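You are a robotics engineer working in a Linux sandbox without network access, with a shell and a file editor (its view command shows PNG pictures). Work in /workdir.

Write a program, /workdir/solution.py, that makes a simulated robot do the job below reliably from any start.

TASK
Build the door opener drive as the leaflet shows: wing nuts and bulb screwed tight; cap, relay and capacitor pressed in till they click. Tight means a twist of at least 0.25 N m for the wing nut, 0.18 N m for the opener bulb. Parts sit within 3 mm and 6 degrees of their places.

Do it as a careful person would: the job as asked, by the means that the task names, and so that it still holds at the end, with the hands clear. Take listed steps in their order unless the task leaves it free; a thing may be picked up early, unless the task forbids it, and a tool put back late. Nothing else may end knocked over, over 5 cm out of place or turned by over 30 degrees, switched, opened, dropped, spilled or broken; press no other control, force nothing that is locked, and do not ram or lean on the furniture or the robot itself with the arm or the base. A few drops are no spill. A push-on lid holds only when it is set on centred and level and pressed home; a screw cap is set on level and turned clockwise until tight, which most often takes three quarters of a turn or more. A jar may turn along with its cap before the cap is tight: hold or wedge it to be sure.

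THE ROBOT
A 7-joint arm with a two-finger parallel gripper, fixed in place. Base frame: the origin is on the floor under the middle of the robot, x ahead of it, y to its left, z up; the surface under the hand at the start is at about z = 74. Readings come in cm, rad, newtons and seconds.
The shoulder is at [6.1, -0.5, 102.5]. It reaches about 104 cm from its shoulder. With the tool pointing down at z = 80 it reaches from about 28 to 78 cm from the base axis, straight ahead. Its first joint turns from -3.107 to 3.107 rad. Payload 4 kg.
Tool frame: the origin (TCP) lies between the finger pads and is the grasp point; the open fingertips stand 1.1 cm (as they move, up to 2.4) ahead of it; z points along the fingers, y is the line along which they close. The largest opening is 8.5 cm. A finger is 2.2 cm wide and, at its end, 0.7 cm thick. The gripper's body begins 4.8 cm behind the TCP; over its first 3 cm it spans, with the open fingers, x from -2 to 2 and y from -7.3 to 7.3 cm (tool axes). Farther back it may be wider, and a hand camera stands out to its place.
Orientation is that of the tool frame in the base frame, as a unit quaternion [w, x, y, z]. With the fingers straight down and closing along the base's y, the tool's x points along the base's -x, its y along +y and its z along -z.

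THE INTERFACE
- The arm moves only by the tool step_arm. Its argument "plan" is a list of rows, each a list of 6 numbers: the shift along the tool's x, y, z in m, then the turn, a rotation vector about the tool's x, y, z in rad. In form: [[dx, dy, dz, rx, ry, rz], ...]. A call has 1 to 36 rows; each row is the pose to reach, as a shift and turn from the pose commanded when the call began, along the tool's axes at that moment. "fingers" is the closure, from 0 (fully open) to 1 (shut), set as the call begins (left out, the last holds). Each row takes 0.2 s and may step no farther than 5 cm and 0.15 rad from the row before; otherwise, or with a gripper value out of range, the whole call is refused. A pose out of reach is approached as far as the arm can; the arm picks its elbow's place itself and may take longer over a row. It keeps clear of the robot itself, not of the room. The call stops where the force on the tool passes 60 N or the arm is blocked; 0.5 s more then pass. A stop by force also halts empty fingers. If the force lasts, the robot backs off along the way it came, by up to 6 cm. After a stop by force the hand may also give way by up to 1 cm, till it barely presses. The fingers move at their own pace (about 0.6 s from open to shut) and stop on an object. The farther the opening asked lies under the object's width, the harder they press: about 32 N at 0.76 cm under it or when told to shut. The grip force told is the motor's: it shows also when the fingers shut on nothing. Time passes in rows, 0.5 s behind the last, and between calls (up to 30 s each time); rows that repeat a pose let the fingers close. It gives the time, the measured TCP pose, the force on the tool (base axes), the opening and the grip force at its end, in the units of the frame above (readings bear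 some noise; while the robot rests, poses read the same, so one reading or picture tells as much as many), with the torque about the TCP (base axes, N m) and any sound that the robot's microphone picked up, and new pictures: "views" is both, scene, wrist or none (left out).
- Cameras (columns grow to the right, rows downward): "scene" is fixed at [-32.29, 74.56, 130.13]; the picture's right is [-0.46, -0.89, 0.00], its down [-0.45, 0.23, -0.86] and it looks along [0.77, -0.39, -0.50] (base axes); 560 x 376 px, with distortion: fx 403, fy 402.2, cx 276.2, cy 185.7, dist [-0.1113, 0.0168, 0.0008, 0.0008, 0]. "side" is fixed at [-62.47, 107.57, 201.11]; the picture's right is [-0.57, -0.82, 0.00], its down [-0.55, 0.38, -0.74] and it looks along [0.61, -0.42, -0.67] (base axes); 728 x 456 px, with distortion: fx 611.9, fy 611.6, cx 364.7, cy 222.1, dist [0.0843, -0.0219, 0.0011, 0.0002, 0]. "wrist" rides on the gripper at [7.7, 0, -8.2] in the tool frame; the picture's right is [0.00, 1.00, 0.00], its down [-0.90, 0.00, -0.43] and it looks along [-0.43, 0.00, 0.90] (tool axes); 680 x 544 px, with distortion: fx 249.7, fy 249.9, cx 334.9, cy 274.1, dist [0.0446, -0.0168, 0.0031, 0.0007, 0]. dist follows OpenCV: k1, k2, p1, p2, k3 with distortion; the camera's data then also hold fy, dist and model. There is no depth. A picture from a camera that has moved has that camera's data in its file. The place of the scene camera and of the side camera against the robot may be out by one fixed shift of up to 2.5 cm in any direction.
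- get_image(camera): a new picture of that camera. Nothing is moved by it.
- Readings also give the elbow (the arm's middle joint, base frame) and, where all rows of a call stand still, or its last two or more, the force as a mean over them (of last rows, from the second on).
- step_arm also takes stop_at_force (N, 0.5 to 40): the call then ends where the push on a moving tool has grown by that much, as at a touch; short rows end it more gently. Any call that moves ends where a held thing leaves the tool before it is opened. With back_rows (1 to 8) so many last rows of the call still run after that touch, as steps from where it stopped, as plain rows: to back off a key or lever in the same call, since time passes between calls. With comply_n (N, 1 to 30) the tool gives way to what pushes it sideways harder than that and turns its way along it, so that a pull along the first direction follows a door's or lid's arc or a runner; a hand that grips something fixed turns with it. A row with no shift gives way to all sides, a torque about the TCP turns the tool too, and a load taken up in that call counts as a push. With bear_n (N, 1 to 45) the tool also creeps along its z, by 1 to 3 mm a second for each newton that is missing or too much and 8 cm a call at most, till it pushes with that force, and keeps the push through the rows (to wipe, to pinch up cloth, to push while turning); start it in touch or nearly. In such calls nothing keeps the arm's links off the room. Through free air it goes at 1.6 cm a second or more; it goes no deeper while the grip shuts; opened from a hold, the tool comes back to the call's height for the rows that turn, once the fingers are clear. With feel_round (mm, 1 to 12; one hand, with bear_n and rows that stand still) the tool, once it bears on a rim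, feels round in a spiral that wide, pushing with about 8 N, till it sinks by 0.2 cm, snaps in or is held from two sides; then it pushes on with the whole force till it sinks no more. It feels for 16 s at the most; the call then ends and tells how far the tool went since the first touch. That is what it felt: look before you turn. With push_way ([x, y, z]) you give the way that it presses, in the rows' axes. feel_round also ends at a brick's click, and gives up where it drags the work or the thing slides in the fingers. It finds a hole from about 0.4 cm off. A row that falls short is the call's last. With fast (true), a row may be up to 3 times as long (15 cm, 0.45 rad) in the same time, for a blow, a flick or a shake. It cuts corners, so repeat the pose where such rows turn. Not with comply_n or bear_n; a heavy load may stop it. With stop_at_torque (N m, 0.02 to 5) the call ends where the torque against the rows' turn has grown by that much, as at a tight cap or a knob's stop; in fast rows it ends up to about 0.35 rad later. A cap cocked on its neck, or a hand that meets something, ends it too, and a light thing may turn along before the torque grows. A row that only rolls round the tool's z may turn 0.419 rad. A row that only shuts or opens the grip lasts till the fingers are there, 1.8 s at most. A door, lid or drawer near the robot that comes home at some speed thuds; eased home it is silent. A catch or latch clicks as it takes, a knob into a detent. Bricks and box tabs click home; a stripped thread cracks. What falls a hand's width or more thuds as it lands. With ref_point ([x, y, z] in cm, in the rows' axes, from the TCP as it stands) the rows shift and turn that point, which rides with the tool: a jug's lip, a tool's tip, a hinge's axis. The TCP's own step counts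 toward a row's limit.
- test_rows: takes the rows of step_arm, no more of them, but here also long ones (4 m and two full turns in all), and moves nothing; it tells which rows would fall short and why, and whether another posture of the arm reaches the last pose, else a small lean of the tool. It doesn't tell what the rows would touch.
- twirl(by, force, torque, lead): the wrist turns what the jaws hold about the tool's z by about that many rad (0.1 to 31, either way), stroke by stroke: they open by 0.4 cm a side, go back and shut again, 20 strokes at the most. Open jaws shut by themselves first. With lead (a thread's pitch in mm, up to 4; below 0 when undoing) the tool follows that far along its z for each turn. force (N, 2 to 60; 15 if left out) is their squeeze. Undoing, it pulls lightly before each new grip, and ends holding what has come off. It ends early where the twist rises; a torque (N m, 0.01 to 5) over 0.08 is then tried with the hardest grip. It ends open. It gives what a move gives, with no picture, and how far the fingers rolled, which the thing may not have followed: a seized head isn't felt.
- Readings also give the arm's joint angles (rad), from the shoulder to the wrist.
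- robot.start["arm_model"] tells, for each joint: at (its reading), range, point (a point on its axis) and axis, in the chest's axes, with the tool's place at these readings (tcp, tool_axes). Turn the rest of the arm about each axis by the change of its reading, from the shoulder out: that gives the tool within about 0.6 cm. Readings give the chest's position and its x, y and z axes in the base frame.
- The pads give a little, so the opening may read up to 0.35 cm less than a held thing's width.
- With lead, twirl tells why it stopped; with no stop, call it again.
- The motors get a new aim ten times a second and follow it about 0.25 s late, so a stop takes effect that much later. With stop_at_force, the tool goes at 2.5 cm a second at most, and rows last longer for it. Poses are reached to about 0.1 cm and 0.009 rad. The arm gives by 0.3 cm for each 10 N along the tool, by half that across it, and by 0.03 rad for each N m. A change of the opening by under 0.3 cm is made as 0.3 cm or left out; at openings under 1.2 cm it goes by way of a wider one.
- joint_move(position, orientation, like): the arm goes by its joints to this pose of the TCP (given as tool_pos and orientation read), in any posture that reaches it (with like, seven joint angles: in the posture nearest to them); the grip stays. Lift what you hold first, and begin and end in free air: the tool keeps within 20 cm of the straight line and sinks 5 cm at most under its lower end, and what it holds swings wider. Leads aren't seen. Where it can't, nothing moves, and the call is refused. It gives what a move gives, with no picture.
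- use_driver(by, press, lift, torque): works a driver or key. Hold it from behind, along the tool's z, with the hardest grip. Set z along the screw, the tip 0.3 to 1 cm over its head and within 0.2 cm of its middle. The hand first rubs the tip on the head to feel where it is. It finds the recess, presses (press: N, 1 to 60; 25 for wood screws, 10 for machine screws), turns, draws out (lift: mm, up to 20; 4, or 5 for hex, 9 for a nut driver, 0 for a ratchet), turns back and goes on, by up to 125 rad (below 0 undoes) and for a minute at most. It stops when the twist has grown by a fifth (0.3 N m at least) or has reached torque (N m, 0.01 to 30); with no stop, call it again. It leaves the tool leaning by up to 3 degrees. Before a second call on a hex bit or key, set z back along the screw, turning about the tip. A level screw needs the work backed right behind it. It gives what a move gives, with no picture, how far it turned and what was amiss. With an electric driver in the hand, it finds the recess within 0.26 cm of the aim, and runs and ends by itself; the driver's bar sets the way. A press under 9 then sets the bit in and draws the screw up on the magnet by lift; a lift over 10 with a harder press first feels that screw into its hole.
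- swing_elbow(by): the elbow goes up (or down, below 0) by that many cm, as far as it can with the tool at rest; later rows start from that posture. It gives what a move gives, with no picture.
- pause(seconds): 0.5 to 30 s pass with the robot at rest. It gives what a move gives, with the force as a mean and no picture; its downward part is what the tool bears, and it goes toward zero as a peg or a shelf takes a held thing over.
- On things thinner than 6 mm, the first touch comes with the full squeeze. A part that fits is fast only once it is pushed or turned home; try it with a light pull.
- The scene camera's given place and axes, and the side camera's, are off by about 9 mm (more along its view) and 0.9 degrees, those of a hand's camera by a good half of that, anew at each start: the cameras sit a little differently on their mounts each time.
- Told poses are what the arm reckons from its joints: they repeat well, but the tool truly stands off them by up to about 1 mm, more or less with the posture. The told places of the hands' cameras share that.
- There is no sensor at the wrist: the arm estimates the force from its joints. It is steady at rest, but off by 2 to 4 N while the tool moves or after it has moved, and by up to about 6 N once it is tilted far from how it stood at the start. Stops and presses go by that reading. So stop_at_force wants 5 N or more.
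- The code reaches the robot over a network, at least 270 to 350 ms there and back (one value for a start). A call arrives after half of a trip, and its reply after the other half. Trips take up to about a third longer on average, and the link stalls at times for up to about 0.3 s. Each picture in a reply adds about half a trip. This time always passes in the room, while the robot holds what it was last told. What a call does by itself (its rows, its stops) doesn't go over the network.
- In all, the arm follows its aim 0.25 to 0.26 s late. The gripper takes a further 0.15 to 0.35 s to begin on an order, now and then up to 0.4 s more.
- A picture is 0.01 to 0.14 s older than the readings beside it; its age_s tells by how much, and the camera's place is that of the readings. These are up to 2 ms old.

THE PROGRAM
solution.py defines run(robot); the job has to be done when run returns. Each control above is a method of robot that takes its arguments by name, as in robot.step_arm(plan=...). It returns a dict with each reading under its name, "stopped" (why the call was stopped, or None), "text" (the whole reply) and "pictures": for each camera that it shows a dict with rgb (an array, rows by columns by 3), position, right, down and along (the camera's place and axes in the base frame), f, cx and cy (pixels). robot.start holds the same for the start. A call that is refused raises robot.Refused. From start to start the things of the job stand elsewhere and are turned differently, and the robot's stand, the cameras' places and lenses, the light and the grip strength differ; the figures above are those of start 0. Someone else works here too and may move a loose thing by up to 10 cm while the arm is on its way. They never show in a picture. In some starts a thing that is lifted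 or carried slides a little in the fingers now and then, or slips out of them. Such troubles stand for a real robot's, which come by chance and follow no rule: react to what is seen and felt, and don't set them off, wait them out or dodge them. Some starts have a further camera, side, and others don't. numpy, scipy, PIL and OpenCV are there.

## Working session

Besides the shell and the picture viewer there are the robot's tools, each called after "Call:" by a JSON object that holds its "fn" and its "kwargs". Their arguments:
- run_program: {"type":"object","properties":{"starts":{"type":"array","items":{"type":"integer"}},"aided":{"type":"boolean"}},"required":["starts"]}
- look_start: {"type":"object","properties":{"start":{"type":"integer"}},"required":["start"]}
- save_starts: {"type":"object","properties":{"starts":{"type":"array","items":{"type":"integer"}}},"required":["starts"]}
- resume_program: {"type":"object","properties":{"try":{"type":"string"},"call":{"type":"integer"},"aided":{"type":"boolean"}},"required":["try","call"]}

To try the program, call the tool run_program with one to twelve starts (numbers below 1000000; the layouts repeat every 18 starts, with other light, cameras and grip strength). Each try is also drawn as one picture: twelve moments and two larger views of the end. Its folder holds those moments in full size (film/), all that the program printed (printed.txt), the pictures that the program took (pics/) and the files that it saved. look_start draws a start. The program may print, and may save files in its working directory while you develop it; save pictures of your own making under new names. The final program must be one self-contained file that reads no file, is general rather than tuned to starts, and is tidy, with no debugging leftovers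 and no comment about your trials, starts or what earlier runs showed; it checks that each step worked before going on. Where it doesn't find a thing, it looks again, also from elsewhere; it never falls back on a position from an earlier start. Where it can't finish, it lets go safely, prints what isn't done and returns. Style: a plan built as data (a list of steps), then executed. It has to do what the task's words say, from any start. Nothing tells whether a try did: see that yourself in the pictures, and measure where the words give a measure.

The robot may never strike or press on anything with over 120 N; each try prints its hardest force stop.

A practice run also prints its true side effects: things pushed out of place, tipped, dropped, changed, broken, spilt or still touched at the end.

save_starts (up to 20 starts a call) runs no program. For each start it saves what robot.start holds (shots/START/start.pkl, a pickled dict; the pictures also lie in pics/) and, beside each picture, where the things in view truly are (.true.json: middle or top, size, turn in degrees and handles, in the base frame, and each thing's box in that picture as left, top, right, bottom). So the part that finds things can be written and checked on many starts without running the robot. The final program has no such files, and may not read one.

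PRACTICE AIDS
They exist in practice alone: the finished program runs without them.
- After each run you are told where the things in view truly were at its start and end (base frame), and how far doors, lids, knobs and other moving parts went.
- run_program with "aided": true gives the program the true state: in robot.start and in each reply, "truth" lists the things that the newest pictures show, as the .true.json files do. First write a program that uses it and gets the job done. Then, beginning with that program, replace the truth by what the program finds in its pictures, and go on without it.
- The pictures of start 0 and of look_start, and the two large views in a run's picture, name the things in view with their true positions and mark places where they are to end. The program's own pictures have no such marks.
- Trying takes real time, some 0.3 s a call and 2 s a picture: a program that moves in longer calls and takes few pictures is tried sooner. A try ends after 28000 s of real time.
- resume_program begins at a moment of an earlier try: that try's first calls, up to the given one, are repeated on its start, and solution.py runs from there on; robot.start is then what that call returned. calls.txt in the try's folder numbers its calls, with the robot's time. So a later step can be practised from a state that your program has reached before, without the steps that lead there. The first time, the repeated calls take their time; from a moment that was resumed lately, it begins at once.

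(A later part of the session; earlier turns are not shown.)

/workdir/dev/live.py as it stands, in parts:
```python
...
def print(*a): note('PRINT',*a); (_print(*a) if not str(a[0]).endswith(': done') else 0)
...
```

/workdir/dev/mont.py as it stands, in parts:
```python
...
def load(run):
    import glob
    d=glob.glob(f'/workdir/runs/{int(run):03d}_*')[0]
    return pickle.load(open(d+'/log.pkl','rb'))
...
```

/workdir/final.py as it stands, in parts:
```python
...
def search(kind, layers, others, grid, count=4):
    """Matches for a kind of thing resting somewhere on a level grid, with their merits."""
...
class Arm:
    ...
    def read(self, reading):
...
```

Call:
{"fn": "run_program", "kwargs": {"starts": [90,91,92,93]}}

```text
start 90: the program ran to its end; ended at 1519 s after 606 calls; force stops 0; side effects: none; picture: runs/068_start90/film.png
truly, at the start (base frame, cm): flanged bearing middle [27.2, 35.0, 75.0], turned 139.0 degrees; flanged bearing middle [30.5, 53.8, 75.0], turned -141.0 degrees; drive shaft middle [34.3, 62.6, 80.4], turned -45.0 degrees; nylon gear middle [22.2, 48.1, 75.6], turned -57.0 degrees; shaft spacer middle [25.9, 56.7, 74.6], turned -46.0 degrees; bearing bridge middle [20.8, 66.8, 75.3], turned 45.0 degrees; chain sprocket middle [86.0, 23.8, 74.8], turned 173.0 degrees; control board middle [76.5, 38.7, 74.8], turned 48.0 degrees; wing nut middle [73.8, 9.5, 75.0], turned -16.0 degrees; wing nut middle [62.0, 6.1, 75.0], turned -3.0 degrees; shaft cap middle [56.1, 14.5, 74.8], turned 127.0 degrees; motor capacitor middle [38.2, 22.2, 75.7], turned 173.0 degrees; motor relay middle [52.5, 6.6, 75.5], turned 165.0 degrees; opener bulb middle [46.3, 15.0, 75.9], turned -107.0 degrees; opener chassis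 middle [44.5, 37.5, 78.6], turned -45.0 degrees; leaflet middle [59.6, 65.1, 87.3], turned -61.0 degrees
truly, at the end (base frame, cm): flanged bearing middle [42.2, 37.3, 75.8], turned -46.0 degrees; flanged bearing middle [42.3, 37.3, 82.4], turned 25.0 degrees; drive shaft middle [42.2, 37.3, 80.3], turned -47.0 degrees; nylon gear middle [42.3, 37.4, 78.5], turned 16.0 degrees; shaft spacer middle [42.2, 37.4, 80.7], turned -158.0 degrees; bearing bridge middle [42.2, 37.3, 82.2], turned 135.0 degrees; chain sprocket middle [42.2, 37.3, 84.3], turned -106.0 degrees; control board middle [49.2, 42.2, 77.9], turned -45.0 degrees; wing nut middle [46.3, 33.2, 83.6], turned 36.0 degrees; wing nut middle [38.1, 41.4, 83.6], turned 149.0 degrees; shaft cap middle [42.2, 37.3, 86.0], turned 31.0 degrees; motor capacitor middle [48.9, 25.8, 77.5], turned -4.0 degrees; motor relay middle [31.8, 42.0, 76.5], turned -45.0 degrees; opener bulb middle [56.0, 32.3, 79.4], turned 109.0 degrees; opener chassis middle [44.5, 37.5, 78.6], turned -45.0 degrees; leaflet middle [59.6, 65.1, 87.3], turned -61.0 degrees
lower bearing: done
shaft: done
gear: done
spacer: done
bridge: done
left wing nut: done
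right wing nut: done
upper bearing: done
sprocket: the part has slipped out of the fingers
sprocket: done
cap: done
board: done
bulb: done
capacitor: done
relay: done

start 91: the program ran to its end; ended at 1385 s after 572 calls; force stops 0; side effects: none; picture: runs/068_start91/film.png
truly, at the start (base frame, cm): flanged bearing middle [74.4, 5.6, 75.0], turned 109.0 degrees; flanged bearing middle [66.1, 1.9, 75.0], turned 13.0 degrees; drive shaft middle [80.3, -16.6, 80.4], turned -135.0 degrees; nylon gear middle [52.6, -4.1, 75.6], turned -117.0 degrees; shaft spacer middle [67.4, -7.1, 74.6], turned 91.0 degrees; bearing bridge middle [84.5, -3.2, 75.3], turned -45.0 degrees; chain sprocket middle [25.5, -34.4, 74.8], turned 76.0 degrees; control board middle [33.8, -55.2, 75.1], turned -59.0 degrees; wing nut middle [20.3, -55.0, 75.0], turned -113.0 degrees; wing nut middle [47.8, -56.8, 75.0], turned -123.0 degrees; shaft cap middle [38.0, -22.0, 74.8], turned -101.0 degrees; motor capacitor middle [22.8, -61.5, 75.7], turned -123.0 degrees; motor relay middle [40.1, -64.5, 75.5], turned 94.0 degrees; opener bulb middle [35.1, -41.3, 75.9], turned -155.0 degrees; opener chassis middle [55.2, -26.9, 78.6], turned -135.0 degrees
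truly, at the end (base frame, cm): flanged bearing middle [55.1, -24.6, 82.4], turned -157.0 degrees; flanged bearing middle [55.0, -24.6, 75.8], turned 149.0 degrees; drive shaft middle [55.0, -24.6, 80.4], turned -12.0 degrees; nylon gear middle [55.1, -24.6, 78.5], turned 49.0 degrees; shaft spacer middle [55.1, -24.6, 80.7], turned -131.0 degrees; bearing bridge middle [55.0, -24.6, 82.2], turned -135.0 degrees; chain sprocket middle [55.1, -24.6, 84.3], turned 48.0 degrees; control board middle [59.8, -31.6, 77.9], turned -135.0 degrees; wing nut middle [59.1, -20.4, 83.6], turned -16.0 degrees; wing nut middle [50.9, -28.6, 83.6], turned 90.0 degrees; shaft cap middle [55.1, -24.6, 86.0], turned -45.0 degrees; motor capacitor middle [43.4, -31.3, 77.5], turned 136.0 degrees; motor relay middle [59.7, -14.2, 76.5], turned 135.0 degrees; opener bulb middle [50.0, -38.4, 79.4], turned 21.0 degrees; opener chassis middle [55.2, -26.9, 78.6], turned -135.0 degrees; leaflet middle [78.6, -45.5, 87.3], turned -147.0 degrees
lower bearing: done
shaft: done
gear: done
spacer: done
bridge: done
left wing nut: done
right wing nut: done
upper bearing: done
sprocket: done
cap: done
board: done
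bulb: done
capacitor: done
relay: done

start 92: the program ran to its end; ended at 1630 s after 643 calls; force stops 0; side effects: none; picture: runs/068_start92/film.png
truly, at the start (base frame, cm): flanged bearing middle [67.5, -3.0, 75.0], turned 120.0 degrees; flanged bearing middle [41.7, -11.2, 75.0], turned -161.0 degrees; drive shaft middle [73.2, -16.6, 80.4], turned -135.0 degrees; nylon gear middle [68.9, 9.0, 75.6], turned -48.0 degrees; shaft spacer middle [49.2, -4.0, 74.6], turned -37.0 degrees; bearing bridge middle [77.4, -3.2, 75.3], turned -45.0 degrees; chain sprocket middle [40.0, -73.5, 74.8], turned 39.0 degrees; control board middle [36.7, -54.6, 75.8], turned -143.0 degrees; wing nut middle [28.7, -26.7, 75.0], turned 18.0 degrees; wing nut middle [48.4, -46.9, 75.0], turned -137.0 degrees; shaft cap middle [33.7, -46.6, 74.8], turned 94.0 degrees; motor capacitor middle [23.0, -38.1, 75.7], turned -166.0 degrees; motor relay middle [7.9, -55.4, 75.5], turned -89.0 degrees; opener bulb middle [11.1, -35.6, 75.9], turned 149.0 degrees; opener chassis middle [48.1, -26.9, 78.6], turned -135.0 degrees
truly, at the end (base frame, cm): flanged bearing middle [48.0, -24.5, 82.4], turned -70.0 degrees; flanged bearing middle [47.9, -24.5, 75.8], turned -94.0 degrees; drive shaft middle [47.9, -24.5, 80.4], turned -131.0 degrees; nylon gear middle [47.9, -24.6, 78.5], turned -11.0 degrees; shaft spacer middle [47.9, -24.5, 80.7], turned -164.0 degrees; bearing bridge middle [47.9, -24.5, 82.2], turned -135.0 degrees; chain sprocket middle [48.0, -24.6, 84.3], turned -72.0 degrees; control board middle [52.8, -31.5, 77.9], turned -135.0 degrees; wing nut middle [52.0, -20.4, 83.6], turned -176.0 degrees; wing nut middle [43.8, -28.6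, 83.6], turned 171.0 degrees; shaft cap middle [48.0, -24.6, 86.0], turned 96.0 degrees; motor capacitor middle [36.3, -31.2, 77.5], turned -92.0 degrees; motor relay middle [52.6, -14.1, 76.5], turned -135.0 degrees; opener bulb middle [42.9, -38.4, 79.4], turned 3.0 degrees; opener chassis middle [48.1, -26.8, 78.6], turned -135.0 degrees
lower bearing: done
shaft: done
gear: done
spacer: done
bridge: done
left wing nut: done
right wing nut: the fingers closed to 0.00 cm instead of 0.39 cm
right wing nut: done
upper bearing: done
sprocket: done
cap: done
board: done
bulb: done
capacitor: done
relay: done

start 93: the program ran to its end; ended at 1626 s after 623 calls; force stops 0; side effects: none; picture: runs/068_start93/film.png
truly, at the start (base frame, cm): flanged bearing middle [10.7, 46.3, 75.0], turned 58.0 degrees; flanged bearing middle [35.3, 25.3, 75.0], turned 42.0 degrees; drive shaft middle [37.8, 59.0, 80.4], turned -45.0 degrees; nylon gear middle [10.1, 66.5, 75.6], turned -68.0 degrees; shaft spacer middle [29.1, 32.8, 74.6], turned 0.0 degrees; bearing bridge middle [24.6, 62.9, 75.3], turned 50.0 degrees; chain sprocket middle [63.3, -0.8, 74.8], turned -121.0 degrees; control board middle [76.4, -9.0, 74.8], turned -123.0 degrees; wing nut middle [61.8, 13.1, 75.0], turned 38.0 degrees; wing nut middle [74.2, 8.7, 75.0], turned -179.0 degrees; shaft cap middle [78.0, 25.0, 74.8], turned -11.0 degrees; motor capacitor middle [82.2, 36.6, 75.7], turned 87.0 degrees; motor relay middle [75.7, 1.9, 75.5], turned -168.0 degrees; opener bulb middle [43.0, 15.5, 75.9], turned 132.0 degrees; opener chassis middle [48.1, 33.9, 78.6], turned -45.0 degrees
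truly, at the end (base frame, cm): flanged bearing middle [45.7, 33.8, 82.4], turned -171.0 degrees; flanged bearing middle [45.7, 33.7, 75.8], turned -60.0 degrees; drive shaft middle [45.7, 33.7, 80.4], turned 128.0 degrees; nylon gear middle [45.7, 33.7, 78.5], turned 70.0 degrees; shaft spacer middle [45.7, 33.8, 80.7], turned -85.0 degrees; bearing bridge middle [45.7, 33.7, 82.2], turned -45.0 degrees; chain sprocket middle [45.8, 33.9, 84.3], turned 67.0 degrees; control board middle [52.7, 38.6, 77.9], turned -45.0 degrees; wing nut middle [41.6, 37.8, 83.6], turned -18.0 degrees; wing nut middle [49.8, 29.6, 83.6], turned -77.0 degrees; shaft cap middle [45.8, 33.8, 86.0], turned 15.0 degrees; motor capacitor middle [52.4, 22.2, 77.5], turned 53.0 degrees; motor relay middle [35.3, 38.5, 76.5], turned -135.0 degrees; opener bulb middle [59.6, 28.8, 79.4], turned 110.0 degrees; opener chassis middle [48.0, 33.9, 78.6], turned -45.0 degrees; leaflet middle [66.4, 63.6, 87.3], turned -37.0 degrees
lower bearing: done
shaft: done
gear: the part has slipped out of the fingers
gear: done
spacer: done
bridge: done
left wing nut: done
right wing nut: done
upper bearing: done
sprocket: done
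cap: done
board: done
bulb: done
capacitor: done
relay: done
```

Call:
{"fn": "run_program", "kwargs": {"starts": [94,95,96,97]}}

```text
start 94: the program ran to its end; ended at 1538 s after 621 calls; force stops 0; side effects: none; picture: runs/069_start94/film.png
truly, at the start (base frame, cm): flanged bearing middle [21.5, 36.9, 75.0], turned -20.0 degrees; flanged bearing middle [7.3, 70.0, 75.0], turned 34.0 degrees; drive shaft middle [30.7, 66.1, 80.4], turned -45.0 degrees; nylon gear middle [13.2, 55.3, 75.6], turned -14.0 degrees; shaft spacer middle [45.6, 58.6, 74.6], turned -84.0 degrees; bearing bridge middle [17.3, 70.4, 75.3], turned 45.0 degrees; chain sprocket middle [57.3, 27.7, 74.8], turned -139.0 degrees; control board middle [63.5, 7.2, 74.8], turned -54.0 degrees; wing nut middle [51.6, 4.6, 75.0], turned 49.0 degrees; wing nut middle [59.4, 19.5, 75.0], turned 137.0 degrees; shaft cap middle [41.2, 17.2, 74.8], turned 87.0 degrees; motor capacitor middle [73.6, 12.9, 75.7], turned -14.0 degrees; motor relay middle [68.3, 16.8, 75.5], turned -135.0 degrees; opener bulb middle [51.2, 14.0, 75.9], turned -62.0 degrees; opener chassis middle [41.0, 41.0, 78.6], turned -45.0 degrees
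truly, at the end (base frame, cm): flanged bearing middle [38.7, 40.8, 75.8], turned 120.0 degrees; flanged bearing middle [38.7, 40.8, 82.4], turned -60.0 degrees; drive shaft middle [38.7, 40.8, 80.4], turned 133.0 degrees; nylon gear middle [38.7, 40.8, 78.5], turned 74.0 degrees; shaft spacer middle [38.7, 40.8, 80.7], turned -93.0 degrees; bearing bridge middle [38.7, 40.8, 82.2], turned -45.0 degrees; chain sprocket middle [38.7, 40.8, 84.3], turned -106.0 degrees; control board middle [45.6, 45.7, 77.9], turned -45.0 degrees; wing nut middle [34.6, 44.9, 83.6], turned -111.0 degrees; wing nut middle [42.8, 36.7, 83.6], turned -21.0 degrees; shaft cap middle [38.7, 40.8, 86.0], turned 82.0 degrees; motor capacitor middle [45.4, 29.3, 77.5], turned 8.0 degrees; motor relay middle [28.3, 45.5, 76.5], turned 44.0 degrees; opener bulb middle [52.5, 35.8, 79.4], turned 109.0 degrees; opener chassis middle [41.0, 41.0, 78.6], turned -45.0 degrees
lower bearing: the fingers closed to 0.00 cm instead of 2.72 cm
lower bearing: done
shaft: done
gear: done
spacer: done
bridge: done
left wing nut: done
right wing nut: done
upper bearing: done
sprocket: done
cap: done
board: done
bulb: done
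capacitor: done
relay: done

start 95: the program ran to its end; ended at 1560 s after 588 calls; force stops 0; side effects: none; picture: runs/069_start95/film.png
truly, at the start (base frame, cm): flanged bearing middle [22.7, 43.1, 75.0], turned 102.0 degrees; flanged bearing middle [43.1, 60.5, 75.0], turned -41.0 degrees; drive shaft middle [37.8, 59.1, 80.4], turned -45.0 degrees; nylon gear middle [28.7, 51.8, 75.6], turned 19.0 degrees; shaft spacer middle [13.2, 63.2, 74.6], turned 59.0 degrees; bearing bridge middle [24.4, 63.3, 75.3], turned 45.0 degrees; chain sprocket middle [63.9, 39.9, 74.8], turned 45.0 degrees; control board middle [73.3, 10.0, 74.8], turned -6.0 degrees; wing nut middle [48.7, 9.3, 75.0], turned 137.0 degrees; wing nut middle [37.6, 18.6, 75.0], turned 130.0 degrees; shaft cap middle [57.2, -2.8, 74.8], turned 69.0 degrees; motor capacitor middle [62.1, 4.1, 75.7], turned -97.0 degrees; motor relay middle [79.3, -2.5, 75.5], turned -159.0 degrees; opener bulb middle [85.3, 26.9, 75.9], turned 171.0 degrees; opener chassis middle [48.1, 34.0, 78.6], turned -45.0 degrees
truly, at the end (base frame, cm): flanged bearing middle [45.7, 33.7, 75.8], turned -55.0 degrees; flanged bearing middle [45.8, 33.8, 82.4], turned -35.0 degrees; drive shaft middle [45.8, 33.8, 80.4], turned -160.0 degrees; nylon gear middle [45.8, 33.7, 78.5], turned -100.0 degrees; shaft spacer middle [45.8, 33.8, 80.7], turned 16.0 degrees; bearing bridge middle [45.8, 33.8, 82.2], turned 135.0 degrees; chain sprocket middle [45.8, 33.9, 84.3], turned 140.0 degrees; control board middle [52.7, 38.7, 77.9], turned -45.0 degrees; wing nut middle [49.8, 29.7, 83.6], turned -123.0 degrees; wing nut middle [41.6, 37.9, 83.6], turned -13.0 degrees; shaft cap middle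 [45.8, 33.8, 86.0], turned -82.0 degrees; motor capacitor middle [52.5, 22.2, 77.5], turned 1.0 degrees; motor relay middle [35.3, 38.5, 76.5], turned -135.0 degrees; opener bulb middle [59.6, 28.8, 79.4], turned 109.0 degrees; opener chassis middle [48.1, 34.0, 78.6], turned -45.0 degrees; leaflet middle [66.0, 65.1, 87.3], turned -59.0 degrees
lower bearing: done
shaft: done
gear: done
spacer: done
bridge: done
left wing nut: done
right wing nut: done
upper bearing: done
sprocket: done
cap: done
board: done
bulb: done
capacitor: done
relay: done

start 96: the program ran to its end; ended at 1503 s after 596 calls; force stops 0; side effects: none; picture: runs/069_start96/film.png
truly, at the start (base frame, cm): flanged bearing middle [20.4, 52.0, 75.0], turned 19.0 degrees; flanged bearing middle [23.1, 58.1, 75.0], turned -53.0 degrees; drive shaft middle [30.7, 66.1, 80.4], turned -45.0 degrees; nylon gear middle [47.0, 56.5, 75.6], turned 68.0 degrees; shaft spacer middle [29.1, 58.6, 74.6], turned -38.0 degrees; bearing bridge middle [17.3, 70.4, 75.3], turned 45.0 degrees; chain sprocket middle [60.0, 45.9, 74.8], turned 107.0 degrees; control board middle [77.7, 10.4, 74.8], turned -169.0 degrees; wing nut middle [81.6, 37.9, 75.0], turned -94.0 degrees; wing nut middle [57.4, 18.5, 75.0], turned -153.0 degrees; shaft cap middle [73.7, 0.1, 74.8], turned -36.0 degrees; motor capacitor middle [42.2, 18.2, 75.7], turned -159.0 degrees; motor relay middle [66.0, 37.4, 75.5], turned 103.0 degrees; opener bulb middle [60.8, 5.9, 75.9], turned -132.0 degrees
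truly, at the end (base frame, cm): flanged bearing middle [38.7, 40.8, 75.8], turned -67.0 degrees; flanged bearing middle [38.7, 40.9, 82.4], turned 174.0 degrees; drive shaft middle [38.7, 40.9, 80.4], turned 135.0 degrees; nylon gear middle [38.7, 40.9, 78.5], turned 135.0 degrees; shaft spacer middle [38.7, 40.9, 80.7], turned -158.0 degrees; bearing bridge middle [38.7, 40.8, 82.2], turned -45.0 degrees; chain sprocket middle [38.7, 41.0, 84.3], turned 135.0 degrees; control board middle [45.6, 45.7, 77.9], turned -45.0 degrees; wing nut middle [42.8, 36.7, 83.6], turned -127.0 degrees; wing nut middle [34.6, 44.9, 83.6], turned -78.0 degrees; shaft cap middle [38.7, 40.9, 86.0], turned 138.0 degrees; motor capacitor middle [45.4, 29.3, 77.5], turned 13.0 degrees; motor relay middle [28.3, 45.6, 76.5], turned 135.0 degrees; opener bulb middle [52.5, 35.9, 79.4], turned 109.0 degrees; opener chassis middle [41.0, 41.0, 78.6], turned -45.0 degrees; leaflet middle [61.6, 68.9, 87.3], turned -55.0 degrees
lower bearing: done
shaft: done
gear: done
spacer: done
bridge: done
left wing nut: done
right wing nut: done
upper bearing: done
sprocket: done
cap: done
board: done
bulb: done
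capacitor: done
relay: done

start 97: the program ran to its end; ended at 1511 s after 598 calls; force stops 0; side effects: none; picture: runs/069_start97/film.png
truly, at the start (base frame, cm): flanged bearing middle [34.2, 27.5, 75.0], turned -98.0 degrees; flanged bearing middle [33.4, 19.6, 75.0], turned -141.0 degrees; drive shaft middle [30.7, 66.1, 80.4], turned -45.0 degrees; nylon gear middle [17.1, 41.9, 75.6], turned -76.0 degrees; shaft spacer middle [29.9, 73.0, 74.6], turned 133.0 degrees; bearing bridge middle [17.3, 70.4, 75.3], turned 45.0 degrees; chain sprocket middle [43.2, 16.8, 74.8], turned 86.0 degrees; control board middle [57.4, 23.2, 74.8], turned 110.0 degrees; wing nut middle [72.3, 31.3, 75.0], turned 56.0 degrees; wing nut middle [47.5, 7.9, 75.0], turned 168.0 degrees; shaft cap middle [63.5, 17.2, 74.8], turned 54.0 degrees; motor capacitor middle [53.8, 3.4, 75.7], turned -85.0 degrees; motor relay middle [59.7, 11.3, 75.5], turned 167.0 degrees; opener bulb middle [83.2, 34.8, 75.9], turned -127.0 degrees
truly, at the end (base frame, cm): flanged bearing middle [38.7, 40.9, 82.4], turned -142.0 degrees; flanged bearing middle [38.7, 40.9, 75.8], turned 143.0 degrees; drive shaft middle [38.7, 40.9, 80.3], turned 133.0 degrees; nylon gear middle [38.7, 40.9, 78.5], turned -166.0 degrees; shaft spacer middle [38.7, 40.9, 80.7], turned 96.0 degrees; bearing bridge middle [38.6, 40.8, 82.2], turned -45.0 degrees; chain sprocket middle [38.7, 40.9, 84.3], turned 133.0 degrees; control board middle [45.7, 45.7, 77.9], turned -45.0 degrees; wing nut middle [42.8, 36.7, 83.6], turned -35.0 degrees; wing nut middle [34.6, 44.9, 83.6], turned -3.0 degrees; shaft cap middle [38.7, 40.9, 86.0], turned 121.0 degrees; motor capacitor middle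 [45.4, 29.3, 77.5], turned 0.0 degrees; motor relay middle [28.3, 45.6, 76.5], turned -45.0 degrees; opener bulb middle [52.5, 35.9, 79.4], turned 133.0 degrees; opener chassis middle [41.0, 41.0, 78.6], turned -45.0 degrees; leaflet middle [61.7, 60.1, 87.3], turned -34.0 degrees
lower bearing: done
shaft: done
gear: done
spacer: done
bridge: done
left wing nut: done
right wing nut: done
upper bearing: done
sprocket: done
cap: done
board: done
bulb: done
capacitor: done
relay: done
```

```bash
cd /workdir && python - <<'EOF'
import glob,pickle,re
for d in sorted(glob.glob('runs/04[5-8]_*')+glob.glob('runs/067_*')):
    try: log=pickle.load(open(d+'/log.pkl','rb')); lg=open(d+'/log.txt').read()
    except Exception as e: continue
    seq=[]
    for r in log:
        y={k['name']:k for k in r.get('truth',[])}
        b,c=y.get('opener bulb'),y.get('opener chassis')
        if c: cy=c['yaw']
        if b and b['tilt']<15 and b['centre'][2]>79:
            v=(b['centre'][2],int((b['yaw']-cy)%360))
            if not seq or seq[-1]!=v: seq.append(v)
    m=re.search(r'step bulb(.*?)step capacitor',lg,re.S)
    if not m: continue
    sn=re.findall(r'snug (\S+) (\S+)',m.group(1)); st=re.findall(r'stroke (\S+) (\S+) (\S+)',m.group(1))
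    print(d[5:],seq[:5],'strokes',len(st),'last',st[-1] if st else '',[s[0] for s in sn][-7:],[s[1] for s in sn][-1:])
EOF
```

```text
047_start100003 [(83.4, 138), (80.5, 139), (79.4, 139)] strokes 6 last ('3.14', '-0.10', '-0.01') ['0.27', '0.28', '0.41', '0.44', '0.24', '0.51', '0.90'] ['4.55']
047_start57 [(83.3, 154), (80.5, 157), (79.4, 157)] strokes 6 last ('3.14', '-0.02', '0.15') ['0.77'] ['4.45']
047_start58 [(83.2, 153), (80.5, 150), (79.4, 150)] strokes 7 last ('3.14', '0.14', '-0.18') ['0.25', '0.23', '0.25', '0.23', '0.27', '0.47', '1.30'] ['4.44']
047_start59 [(83.2, 153), (80.5, 154), (79.4, 154)] strokes 7 last ('3.14', '0.08', '0.32') ['0.27', '0.19', '0.39', '0.30', '0.32', '0.88'] ['4.44']
048_start11 [(83.1, 274), (80.5, 273), (79.4, 273)] strokes 7 last ('3.14', '0.02', '-0.37') ['0.34', '0.48', '0.50', '0.29', '0.74'] ['4.56']
048_start14 [(83.3, 153), (80.5, 154), (79.4, 154)] strokes 7 last ('3.14', '-0.07', '-0.30') ['0.24', '0.25', '0.60', '1.17'] ['4.41']
048_start30 [(83.2, 123), (80.5, 122), (79.4, 122)] strokes 6 last ('3.14', '-0.14', '-0.18') ['0.47', '0.60', '1.02'] ['4.56']
048_start4 [(83.2, 273), (80.5, 272), (79.4, 273)] strokes 7 last ('3.14', '-0.11', '-0.04') ['0.32', '0.39', '0.39', '0.32', '0.49', '1.05'] ['4.56']
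067_start76 [(83.3, 155), (80.5, 154), (79.4, 154)] strokes 7 last ('3.14', '-0.02', '-0.26') ['0.23', '0.19', '0.08', '0.08', '0.94'] ['4.45']
067_start77 [(83.2, 155), (80.5, 156), (79.4, 156)] strokes 7 last ('3.14', '-0.08', '-0.14') ['0.29', '0.32', '0.34', '0.26', '0.33', '0.33', '0.73'] ['4.44']
067_start82 [(83.3, 132), (80.5, 133), (79.4, 133)] strokes 6 last ('3.14', '0.04', '-0.02') ['0.82'] ['4.54']
067_start86 [(83.2, 155), (80.5, 153), (79.4, 153)] strokes 7 last ('3.14', '-0.20', '-0.45') ['0.23', '0.45', '0.30', '0.31', '0.29', '0.60', '0.89'] ['4.48']
```

Call:
{"fn": "run_program", "kwargs": {"starts": [98,99,100,102]}}

```text
start 98: the program ran to its end; ended at 1524 s after 617 calls; force stops 0; side effects: none; picture: runs/070_start98/film.png
truly, at the start (base frame, cm): flanged bearing middle [33.4, 71.9, 75.0], turned 180.0 degrees; flanged bearing middle [35.9, 19.8, 75.0], turned -16.0 degrees; drive shaft middle [30.7, 59.1, 80.4], turned -45.0 degrees; nylon gear middle [12.8, 38.2, 75.6], turned -90.0 degrees; shaft spacer middle [15.1, 51.4, 74.6], turned 9.0 degrees; bearing bridge middle [17.3, 63.3, 75.3], turned 45.0 degrees; chain sprocket middle [66.9, -12.2, 74.8], turned -152.0 degrees; control board middle [62.0, 4.0, 74.8], turned -58.0 degrees; wing nut middle [76.8, 29.6, 75.0], turned -103.0 degrees; wing nut middle [70.7, 0.8, 75.0], turned -135.0 degrees; shaft cap middle [64.2, 14.3, 74.8], turned -137.0 degrees; motor capacitor middle [57.6, 19.0, 75.7], turned 34.0 degrees; motor relay middle [64.9, 29.6, 75.5], turned -143.0 degrees; opener bulb middle [42.7, 9.1, 75.9], turned 142.0 degrees; opener chassis middle [41.0, 34.0, 78.6], turned -45.0 degrees; leaflet middle [58.9, 58.2, 87.3], turned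 -39.0 degrees
truly, at the end (base frame, cm): flanged bearing middle [38.7, 33.8, 82.4], turned 171.0 degrees; flanged bearing middle [38.7, 33.7, 75.8], turned -105.0 degrees; drive shaft middle [38.7, 33.7, 80.4], turned 140.0 degrees; nylon gear middle [38.7, 33.7, 78.5], turned 20.0 degrees; shaft spacer middle [38.7, 33.7, 80.7], turned 150.0 degrees; bearing bridge middle [38.7, 33.7, 82.2], turned 135.0 degrees; chain sprocket middle [38.8, 33.7, 84.3], turned -40.0 degrees; control board middle [45.6, 38.7, 77.9], turned -45.0 degrees; wing nut middle [42.8, 29.6, 83.6], turned 44.0 degrees; wing nut middle [34.6, 37.8, 83.6], turned 58.0 degrees; shaft cap middle [38.7, 33.7, 86.0], turned -108.0 degrees; motor capacitor middle [45.4, 22.2, 77.5], turned 126.0 degrees; motor relay middle [28.3, 38.5, 76.5], turned -135.0 degrees; opener bulb middle [52.5, 28.8, 79.4], turned 78.0 degrees; opener chassis middle [41.0, 34.0, 78.6], turned -45.0 degrees; leaflet middle [58.9, 58.2, 87.3], turned -39.0 degrees
lower bearing: done
shaft: done
gear: done
spacer: done
bridge: done
left wing nut: done
right wing nut: done
upper bearing: done
sprocket: done
cap: done
board: done
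bulb: done
capacitor: done
relay: done

start 99: the program ran to its end; ended at 1675 s after 643 calls; force stops 0; side effects: none; picture: runs/070_start99/film.png
truly, at the start (base frame, cm): flanged bearing middle [17.3, 81.8, 75.0], turned 160.0 degrees; flanged bearing middle [2.8, 54.3, 75.0], turned 108.0 degrees; drive shaft middle [23.7, 66.1, 80.4], turned -45.0 degrees; nylon gear middle [10.9, 50.1, 75.6], turned -64.0 degrees; shaft spacer middle [18.8, 36.5, 74.6], turned 137.0 degrees; bearing bridge middle [10.3, 70.2, 75.3], turned 52.0 degrees; chain sprocket middle [51.6, 22.6, 74.8], turned -141.0 degrees; control board middle [81.4, 36.2, 74.8], turned 79.0 degrees; wing nut middle [59.2, -2.1, 75.0], turned 9.0 degrees; wing nut middle [44.0, 15.3, 75.0], turned 135.0 degrees; shaft cap middle [71.1, 9.1, 74.8], turned 132.0 degrees; motor capacitor middle [43.9, 6.4, 75.7], turned -44.0 degrees; motor relay middle [28.1, 25.8, 75.5], turned 86.0 degrees; opener bulb middle [45.7, 50.2, 75.9], turned -177.0 degrees; opener chassis middle [33.9, 41.0, 78.6], turned -45.0 degrees
truly, at the end (base frame, cm): flanged bearing middle [31.6, 40.9, 82.4], turned 125.0 degrees; flanged bearing middle [31.6, 40.8, 75.8], turned -146.0 degrees; drive shaft middle [31.6, 40.9, 80.4], turned 130.0 degrees; nylon gear middle [31.6, 40.9, 78.5], turned 11.0 degrees; shaft spacer middle [31.6, 40.9, 80.7], turned -126.0 degrees; bearing bridge middle [31.6, 40.9, 82.2], turned -45.0 degrees; chain sprocket middle [31.7, 41.0, 84.3], turned 10.0 degrees; control board middle [38.6, 45.7, 77.9], turned -45.0 degrees; wing nut middle [35.7, 36.7, 83.6], turned 133.0 degrees; wing nut middle [27.5, 44.9, 83.6], turned -1.0 degrees; shaft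 cap middle [31.6, 40.9, 86.0], turned -12.0 degrees; motor capacitor middle [38.3, 29.3, 77.5], turned 0.0 degrees; motor relay middle [21.2, 45.6, 76.5], turned -136.0 degrees; opener bulb middle [45.5, 35.9, 79.4], turned 93.0 degrees; opener chassis middle [33.9, 41.0, 78.6], turned -45.0 degrees; leaflet middle [51.8, 70.6, 87.3], turned -46.0 degrees
lower bearing: the fingers closed to 0.00 cm instead of 2.72 cm
lower bearing: done
shaft: done
gear: done
spacer: done
bridge: done
left wing nut: done
right wing nut: done
upper bearing: the part has slipped out of the fingers
upper bearing: done
sprocket: done
cap: done
board: done
bulb: done
capacitor: done
relay: done

start 100: the program ran to its end; ended at 1773 s after 679 calls; force stops 0; side effects: none; picture: runs/070_start100/film.png
truly, at the start (base frame, cm): flanged bearing middle [16.9, 61.0, 75.0], turned 29.0 degrees; flanged bearing middle [7.5, 62.8, 75.0], turned 162.0 degrees; drive shaft middle [30.8, 66.1, 80.4], turned -45.0 degrees; nylon gear middle [34.1, 77.4, 75.6], turned -94.0 degrees; shaft spacer middle [14.0, 55.9, 74.6], turned 121.0 degrees; bearing bridge middle [17.3, 70.4, 75.3], turned 45.0 degrees; chain sprocket middle [54.9, 48.3, 74.8], turned -162.0 degrees; control board middle [74.6, 17.1, 78.1], turned 114.0 degrees; wing nut middle [63.4, 36.9, 75.0], turned -51.0 degrees; wing nut middle [59.2, 5.3, 75.0], turned -161.0 degrees; shaft cap middle [56.2, 27.9, 74.8], turned 142.0 degrees; motor capacitor middle [39.3, 19.4, 75.7], turned 45.0 degrees; motor relay middle [69.3, 9.5, 75.5], turned -67.0 degrees; opener bulb middle [72.2, 33.8, 75.9], turned 86.0 degrees; opener chassis middle [41.0, 41.0, 78.6], turned -45.0 degrees
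truly, at the end (base frame, cm): flanged bearing middle [38.6, 40.8, 75.8], turned -55.0 degrees; flanged bearing middle [38.7, 40.8, 82.4], turned -75.0 degrees; drive shaft middle [38.6, 40.8, 80.4], turned 134.0 degrees; nylon gear middle [38.6, 40.8, 78.5], turned -45.0 degrees; shaft spacer middle [38.6, 40.9, 80.7], turned -104.0 degrees; bearing bridge middle [38.6, 40.8, 82.2], turned -45.0 degrees; chain sprocket middle [38.7, 40.8, 84.3], turned -104.0 degrees; control board middle [45.7, 45.7, 77.9], turned -45.0 degrees; wing nut middle [42.8, 36.7, 83.6], turned -15.0 degrees; wing nut middle [34.6, 44.9, 83.6], turned -28.0 degrees; shaft cap middle [38.7, 40.8, 86.0], turned -21.0 degrees; motor capacitor middle [45.4, 29.3, 77.5], turned -29.0 degrees; motor relay middle [28.3, 45.6, 76.5], turned 44.0 degrees; opener bulb middle [52.5, 35.9, 79.4], turned -69.0 degrees; opener chassis middle [41.0, 41.0, 78.6], turned -45.0 degrees
lower bearing: done
shaft: done
gear: done
spacer: the part has slipped out of the fingers
spacer: done
bridge: done
left wing nut: done
right wing nut: the fingers closed to 0.00 cm instead of 0.39 cm
right wing nut: done
upper bearing: done
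sprocket: done
cap: done
board: done
bulb: the part has slipped out of the fingers
bulb: done
capacitor: done
relay: done

start 102: the program ran to its end; ended at 1586 s after 607 calls; force stops 0; side effects: none; picture: runs/070_start102/film.png
truly, at the start (base frame, cm): flanged bearing middle [39.4, 60.8, 75.0], turned -174.0 degrees; flanged bearing middle [24.0, 57.3, 75.0], turned -178.0 degrees; drive shaft middle [30.7, 59.1, 80.4], turned -45.0 degrees; nylon gear middle [28.4, 23.3, 75.6], turned -85.0 degrees; shaft spacer middle [5.2, 47.9, 74.6], turned -64.0 degrees; bearing bridge middle [17.3, 63.3, 75.3], turned 45.0 degrees; chain sprocket middle [53.4, 46.3, 74.8], turned -171.0 degrees; control board middle [61.8, 28.2, 74.9], turned 46.0 degrees; wing nut middle [58.1, 12.0, 75.0], turned 135.0 degrees; wing nut middle [68.4, 6.5, 75.0], turned -48.0 degrees; shaft cap middle [81.9, 1.1, 74.8], turned -69.0 degrees; motor capacitor middle [79.4, 15.0, 75.7], turned -6.0 degrees; motor relay middle [43.4, 7.9, 75.5], turned -10.0 degrees; opener bulb middle [53.8, 2.7, 75.9], turned 48.0 degrees; opener chassis middle [41.0, 34.0, 78.6], turned -45.0 degrees
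truly, at the end (base frame, cm): flanged bearing middle [38.6, 33.7, 82.4], turned -81.0 degrees; flanged bearing middle [38.7, 33.7, 75.8], turned 7.0 degrees; drive shaft middle [38.7, 33.7, 80.4], turned -169.0 degrees; nylon gear middle [38.7, 33.7, 78.5], turned 132.0 degrees; shaft spacer middle [38.7, 33.7, 80.7], turned -108.0 degrees; bearing bridge middle [38.6, 33.7, 82.2], turned -45.0 degrees; chain sprocket middle [38.7, 33.7, 84.3], turned -106.0 degrees; control board middle [45.7, 38.6, 77.9], turned -45.0 degrees; wing nut middle [34.6, 37.8, 83.6], turned -35.0 degrees; wing nut middle [42.8, 29.6, 83.6], turned 42.0 degrees; shaft cap middle [38.7, 33.7, 86.0], turned -25.0 degrees; motor capacitor middle [45.4, 22.2, 77.5], turned -14.0 degrees; motor relay middle [28.3, 38.5, 76.5], turned 46.0 degrees; opener bulb middle [52.5, 28.8, 79.4], turned 79.0 degrees; opener chassis middle [41.0, 34.0, 78.6], turned -45.0 degrees
lower bearing: done
shaft: done
gear: done
spacer: done
bridge: done
left wing nut: done
right wing nut: done
upper bearing: done
sprocket: done
cap: done
board: done
bulb: done
capacitor: done
relay: done
```

View /workdir/runs/070_start100/film.png

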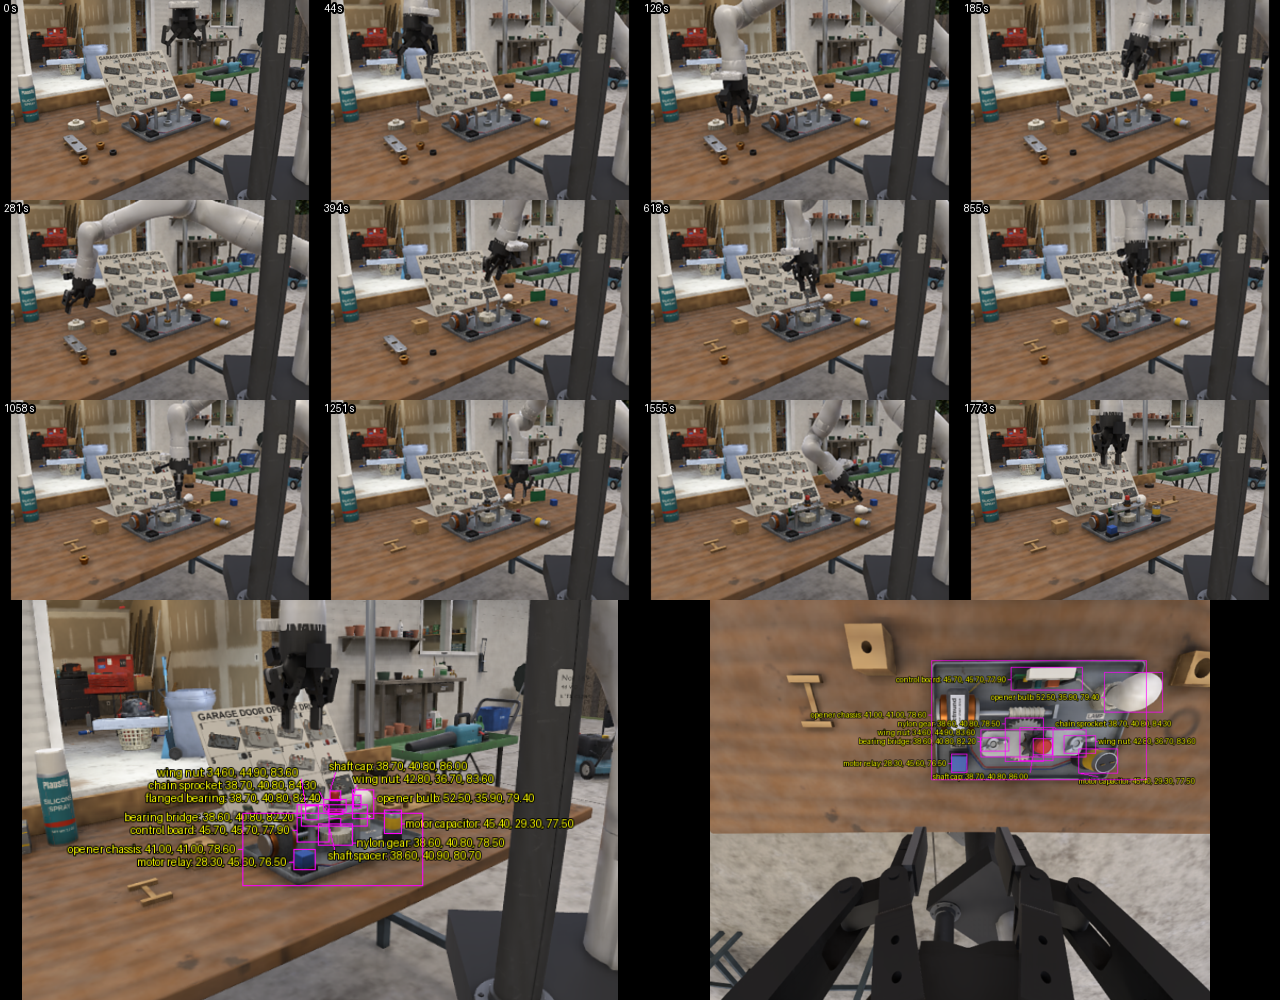

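Call:
{"fn": "run_program", "kwargs": {"starts": [103,104,105,106]}}

```text
start 103: the program ran to its end; ended at 1602 s after 614 calls; force stops 0; side effects: none; picture: runs/071_start103/film.png
truly, at the start (base frame, cm): flanged bearing middle [27.0, 78.1, 75.0], turned 62.0 degrees; flanged bearing middle [17.5, 34.2, 75.0], turned -172.0 degrees; drive shaft middle [23.7, 66.1, 80.4], turned -45.0 degrees; nylon gear middle [-0.3, 46.0, 75.6], turned 111.0 degrees; shaft spacer middle [11.4, 42.1, 74.6], turned -90.0 degrees; bearing bridge middle [10.2, 70.4, 75.3], turned 45.0 degrees; chain sprocket middle [54.3, 15.7, 74.8], turned -53.0 degrees; control board middle [70.6, 7.1, 74.8], turned -32.0 degrees; wing nut middle [63.3, 18.6, 75.0], turned -54.0 degrees; wing nut middle [48.3, 12.1, 75.0], turned 164.0 degrees; shaft cap middle [22.0, 30.0, 74.8], turned -105.0 degrees; motor capacitor middle [53.2, 6.3, 75.7], turned -138.0 degrees; motor relay middle [48.7, 1.3, 75.5], turned -52.0 degrees; opener bulb middle [67.7, 29.9, 75.9], turned 8.0 degrees; opener chassis middle [33.9, 41.0, 78.6], turned -45.0 degrees
truly, at the end (base frame, cm): flanged bearing middle [31.7, 40.9, 82.4], turned 117.0 degrees; flanged bearing middle [31.6, 40.8, 75.8], turned 59.0 degrees; drive shaft middle [31.6, 40.9, 80.4], turned -100.0 degrees; nylon gear middle [31.6, 40.9, 78.5], turned -41.0 degrees; shaft spacer middle [31.6, 40.9, 80.7], turned 137.0 degrees; bearing bridge middle [31.6, 40.9, 82.2], turned -45.0 degrees; chain sprocket middle [31.7, 40.9, 84.3], turned 20.0 degrees; control board middle [38.6, 45.7, 77.9], turned -45.0 degrees; wing nut middle [35.7, 36.7, 83.6], turned 120.0 degrees; wing nut middle [27.5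, 44.9, 83.6], turned -105.0 degrees; shaft cap middle [31.7, 40.9, 86.0], turned -70.0 degrees; motor capacitor middle [38.3, 29.3, 77.5], turned -31.0 degrees; motor relay middle [21.2, 45.5, 76.5], turned -45.0 degrees; opener bulb middle [45.5, 35.9, 79.4], turned 94.0 degrees; opener chassis middle [33.9, 41.0, 78.6], turned -45.0 degrees
lower bearing: done
shaft: done
gear: the fingers closed to 0.00 cm instead of 2.58 cm
gear: done
spacer: done
bridge: done
left wing nut: done
right wing nut: done
upper bearing: done
sprocket: done
cap: done
board: done
bulb: done
capacitor: done
relay: done

start 104: the program ran to its end; ended at 1540 s after 587 calls; force stops 0; side effects: none; picture: runs/071_start104/film.png
truly, at the start (base frame, cm): flanged bearing middle [35.4, 20.4, 75.0], turned -66.0 degrees; flanged bearing middle [24.7, 44.4, 75.0], turned -108.0 degrees; drive shaft middle [37.8, 59.1, 80.4], turned -45.0 degrees; nylon gear middle [33.1, 51.6, 75.6], turned 125.0 degrees; shaft spacer middle [37.9, 66.5, 74.6], turned 121.0 degrees; bearing bridge middle [24.4, 63.3, 75.3], turned 45.0 degrees; chain sprocket middle [38.3, 14.5, 74.8], turned 159.0 degrees; control board middle [80.9, 19.0, 74.9], turned -62.0 degrees; wing nut middle [72.0, -5.4, 75.0], turned 31.0 degrees; wing nut middle [64.1, 16.0, 75.0], turned -46.0 degrees; shaft cap middle [47.4, 13.3, 74.8], turned 149.0 degrees; motor capacitor middle [65.2, 9.1, 75.7], turned -124.0 degrees; motor relay middle [73.3, 11.1, 75.5], turned 170.0 degrees; opener bulb middle [87.2, 0.9, 75.9], turned 104.0 degrees; opener chassis middle [48.1, 34.0, 78.6], turned -45.0 degrees
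truly, at the end (base frame, cm): flanged bearing middle [45.7, 33.7, 75.8], turned 116.0 degrees; flanged bearing middle [45.7, 33.7, 82.4], turned 179.0 degrees; drive shaft middle [45.7, 33.7, 80.4], turned 20.0 degrees; nylon gear middle [45.7, 33.7, 78.5], turned 80.0 degrees; shaft spacer middle [45.7, 33.7, 80.7], turned 116.0 degrees; bearing bridge middle [45.8, 33.7, 82.2], turned 135.0 degrees; chain sprocket middle [45.7, 33.8, 84.3], turned 80.0 degrees; control board middle [52.7, 38.7, 77.9], turned -45.0 degrees; wing nut middle [49.8, 29.7, 83.6], turned -135.0 degrees; wing nut middle [41.6, 37.9, 83.6], turned 71.0 degrees; shaft cap middle [45.7, 33.7, 86.0], turned 11.0 degrees; motor capacitor middle [52.4, 22.2, 77.5], turned 1.0 degrees; motor relay middle [35.3, 38.5, 76.5], turned -135.0 degrees; opener bulb middle [59.6, 28.8, 79.4], turned 110.0 degrees; opener chassis middle [48.1, 34.0, 78.6], turned -45.0 degrees; leaflet middle [65.9, 57.5, 87.3], turned -63.0 degrees
lower bearing: done
shaft: done
gear: done
spacer: done
bridge: done
left wing nut: done
right wing nut: done
upper bearing: done
sprocket: done
cap: done
board: done
bulb: done
capacitor: done
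relay: done

start 105: the program ran to its end; ended at 1466 s after 587 calls; force stops 0; side effects: none; picture: runs/071_start105/film.png
truly, at the start (base frame, cm): flanged bearing middle [25.9, 35.6, 75.0], turned -32.0 degrees; flanged bearing middle [12.8, 49.4, 75.0], turned -82.0 degrees; drive shaft middle [27.2, 69.6, 80.4], turned -45.0 degrees; nylon gear middle [10.3, 58.2, 75.6], turned -8.0 degrees; shaft spacer middle [3.2, 63.9, 74.6], turned 151.0 degrees; bearing bridge middle [13.8, 73.9, 75.3], turned 45.0 degrees; chain sprocket middle [59.7, 42.8, 74.8], turned -29.0 degrees; control board middle [73.4, 27.1, 75.1], turned 31.0 degrees; wing nut middle [39.8, 22.5, 75.0], turned 75.0 degrees; wing nut middle [46.3, 23.9, 75.0], turned -42.0 degrees; shaft cap middle [60.3, 7.0, 74.8], turned 179.0 degrees; motor capacitor middle [58.8, 15.2, 75.7], turned 138.0 degrees; motor relay middle [40.7, 15.5, 75.5], turned -30.0 degrees; opener bulb middle [41.6, 60.5, 75.9], turned 97.0 degrees; opener chassis middle [37.5, 44.5, 78.6], turned -45.0 degrees
truly, at the end (base frame, cm): flanged bearing middle [35.2, 44.4, 75.8], turned 150.0 degrees; flanged bearing middle [35.2, 44.5, 82.4], turned 152.0 degrees; drive shaft middle [35.2, 44.4, 80.4], turned -51.0 degrees; nylon gear middle [35.2, 44.4, 78.5], turned 130.0 degrees; shaft spacer middle [35.2, 44.4, 80.7], turned -50.0 degrees; bearing bridge middle [35.1, 44.4, 82.2], turned -45.0 degrees; chain sprocket middle [35.3, 44.5, 84.3], turned 10.0 degrees; control board middle [42.1, 49.2, 77.9], turned -45.0 degrees; wing nut middle [39.3, 40.2, 83.6], turned 146.0 degrees; wing nut middle [31.1, 48.4, 83.6], turned -105.0 degrees; shaft cap middle [35.2, 44.5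, 86.0], turned -56.0 degrees; motor capacitor middle [41.9, 32.8, 77.5], turned 0.0 degrees; motor relay middle [24.8, 49.1, 76.5], turned -45.0 degrees; opener bulb middle [49.0, 39.4, 79.4], turned -114.0 degrees; opener chassis middle [37.5, 44.6, 78.6], turned -45.0 degrees
lower bearing: done
shaft: done
gear: done
spacer: done
bridge: done
left wing nut: the nut is not where it should be in the fingers
left wing nut: done
right wing nut: done
upper bearing: done
sprocket: done
cap: done
board: done
bulb: done
capacitor: done
relay: done

start 106: the program ran to its end; ended at 1459 s after 576 calls; force stops 0; side effects: none; picture: runs/071_start106/film.png
truly, at the start (base frame, cm): flanged bearing middle [13.8, 46.6, 75.0], turned 129.0 degrees; flanged bearing middle [-0.3, 52.7, 75.0], turned 160.0 degrees; drive shaft middle [27.2, 62.6, 80.4], turned -45.0 degrees; nylon gear middle [19.9, 30.5, 75.6], turned -53.0 degrees; shaft spacer middle [21.0, 49.8, 74.6], turned 11.0 degrees; bearing bridge middle [13.8, 66.8, 75.3], turned 45.0 degrees; chain sprocket middle [68.3, 8.9, 74.8], turned -131.0 degrees; control board middle [54.2, 40.1, 75.2], turned -28.0 degrees; wing nut middle [51.4, 7.5, 75.0], turned -133.0 degrees; wing nut middle [36.0, 16.9, 75.0], turned 68.0 degrees; shaft cap middle [58.2, 18.3, 74.8], turned 53.0 degrees; motor capacitor middle [56.4, 28.0, 75.7], turned 37.0 degrees; motor relay middle [57.0, -0.1, 75.5], turned 9.0 degrees; opener bulb middle [47.5, 16.1, 75.9], turned 138.0 degrees; opener chassis middle [37.5, 37.5, 78.6], turned -45.0 degrees; leaflet middle [56.1, 62.7, 87.3], turned -42.0 degrees
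truly, at the end (base frame, cm): flanged bearing middle [35.1, 37.3, 75.8], turned -52.0 degrees; flanged bearing middle [35.1, 37.3, 82.4], turned -105.0 degrees; drive shaft middle [35.1, 37.3, 80.4], turned 136.0 degrees; nylon gear middle [35.1, 37.3, 78.5], turned -44.0 degrees; shaft spacer middle [35.1, 37.3, 80.7], turned -74.0 degrees; bearing bridge middle [35.1, 37.3, 82.2], turned -45.0 degrees; chain sprocket middle [35.2, 37.3, 84.3], turned 16.0 degrees; control board middle [42.1, 42.2, 77.9], turned -45.0 degrees; wing nut middle [39.2, 33.2, 83.6], turned 93.0 degrees; wing nut middle [31.0, 41.4, 83.6], turned 140.0 degrees; shaft cap middle [35.1, 37.3, 86.0], turned -180.0 degrees; motor capacitor middle [41.9, 25.8, 77.5], turned 7.0 degrees; motor relay middle [24.7, 42.0, 76.5], turned 137.0 degrees; opener bulb middle [49.0, 32.3, 79.4], turned 97.0 degrees; opener chassis middle [37.5, 37.5, 78.6], turned -45.0 degrees; leaflet middle [56.1, 62.7, 87.3], turned -42.0 degrees
lower bearing: done
shaft: done
gear: done
spacer: done
bridge: done
left wing nut: done
right wing nut: done
upper bearing: done
sprocket: done
cap: done
board: done
bulb: done
capacitor: done
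relay: done
```

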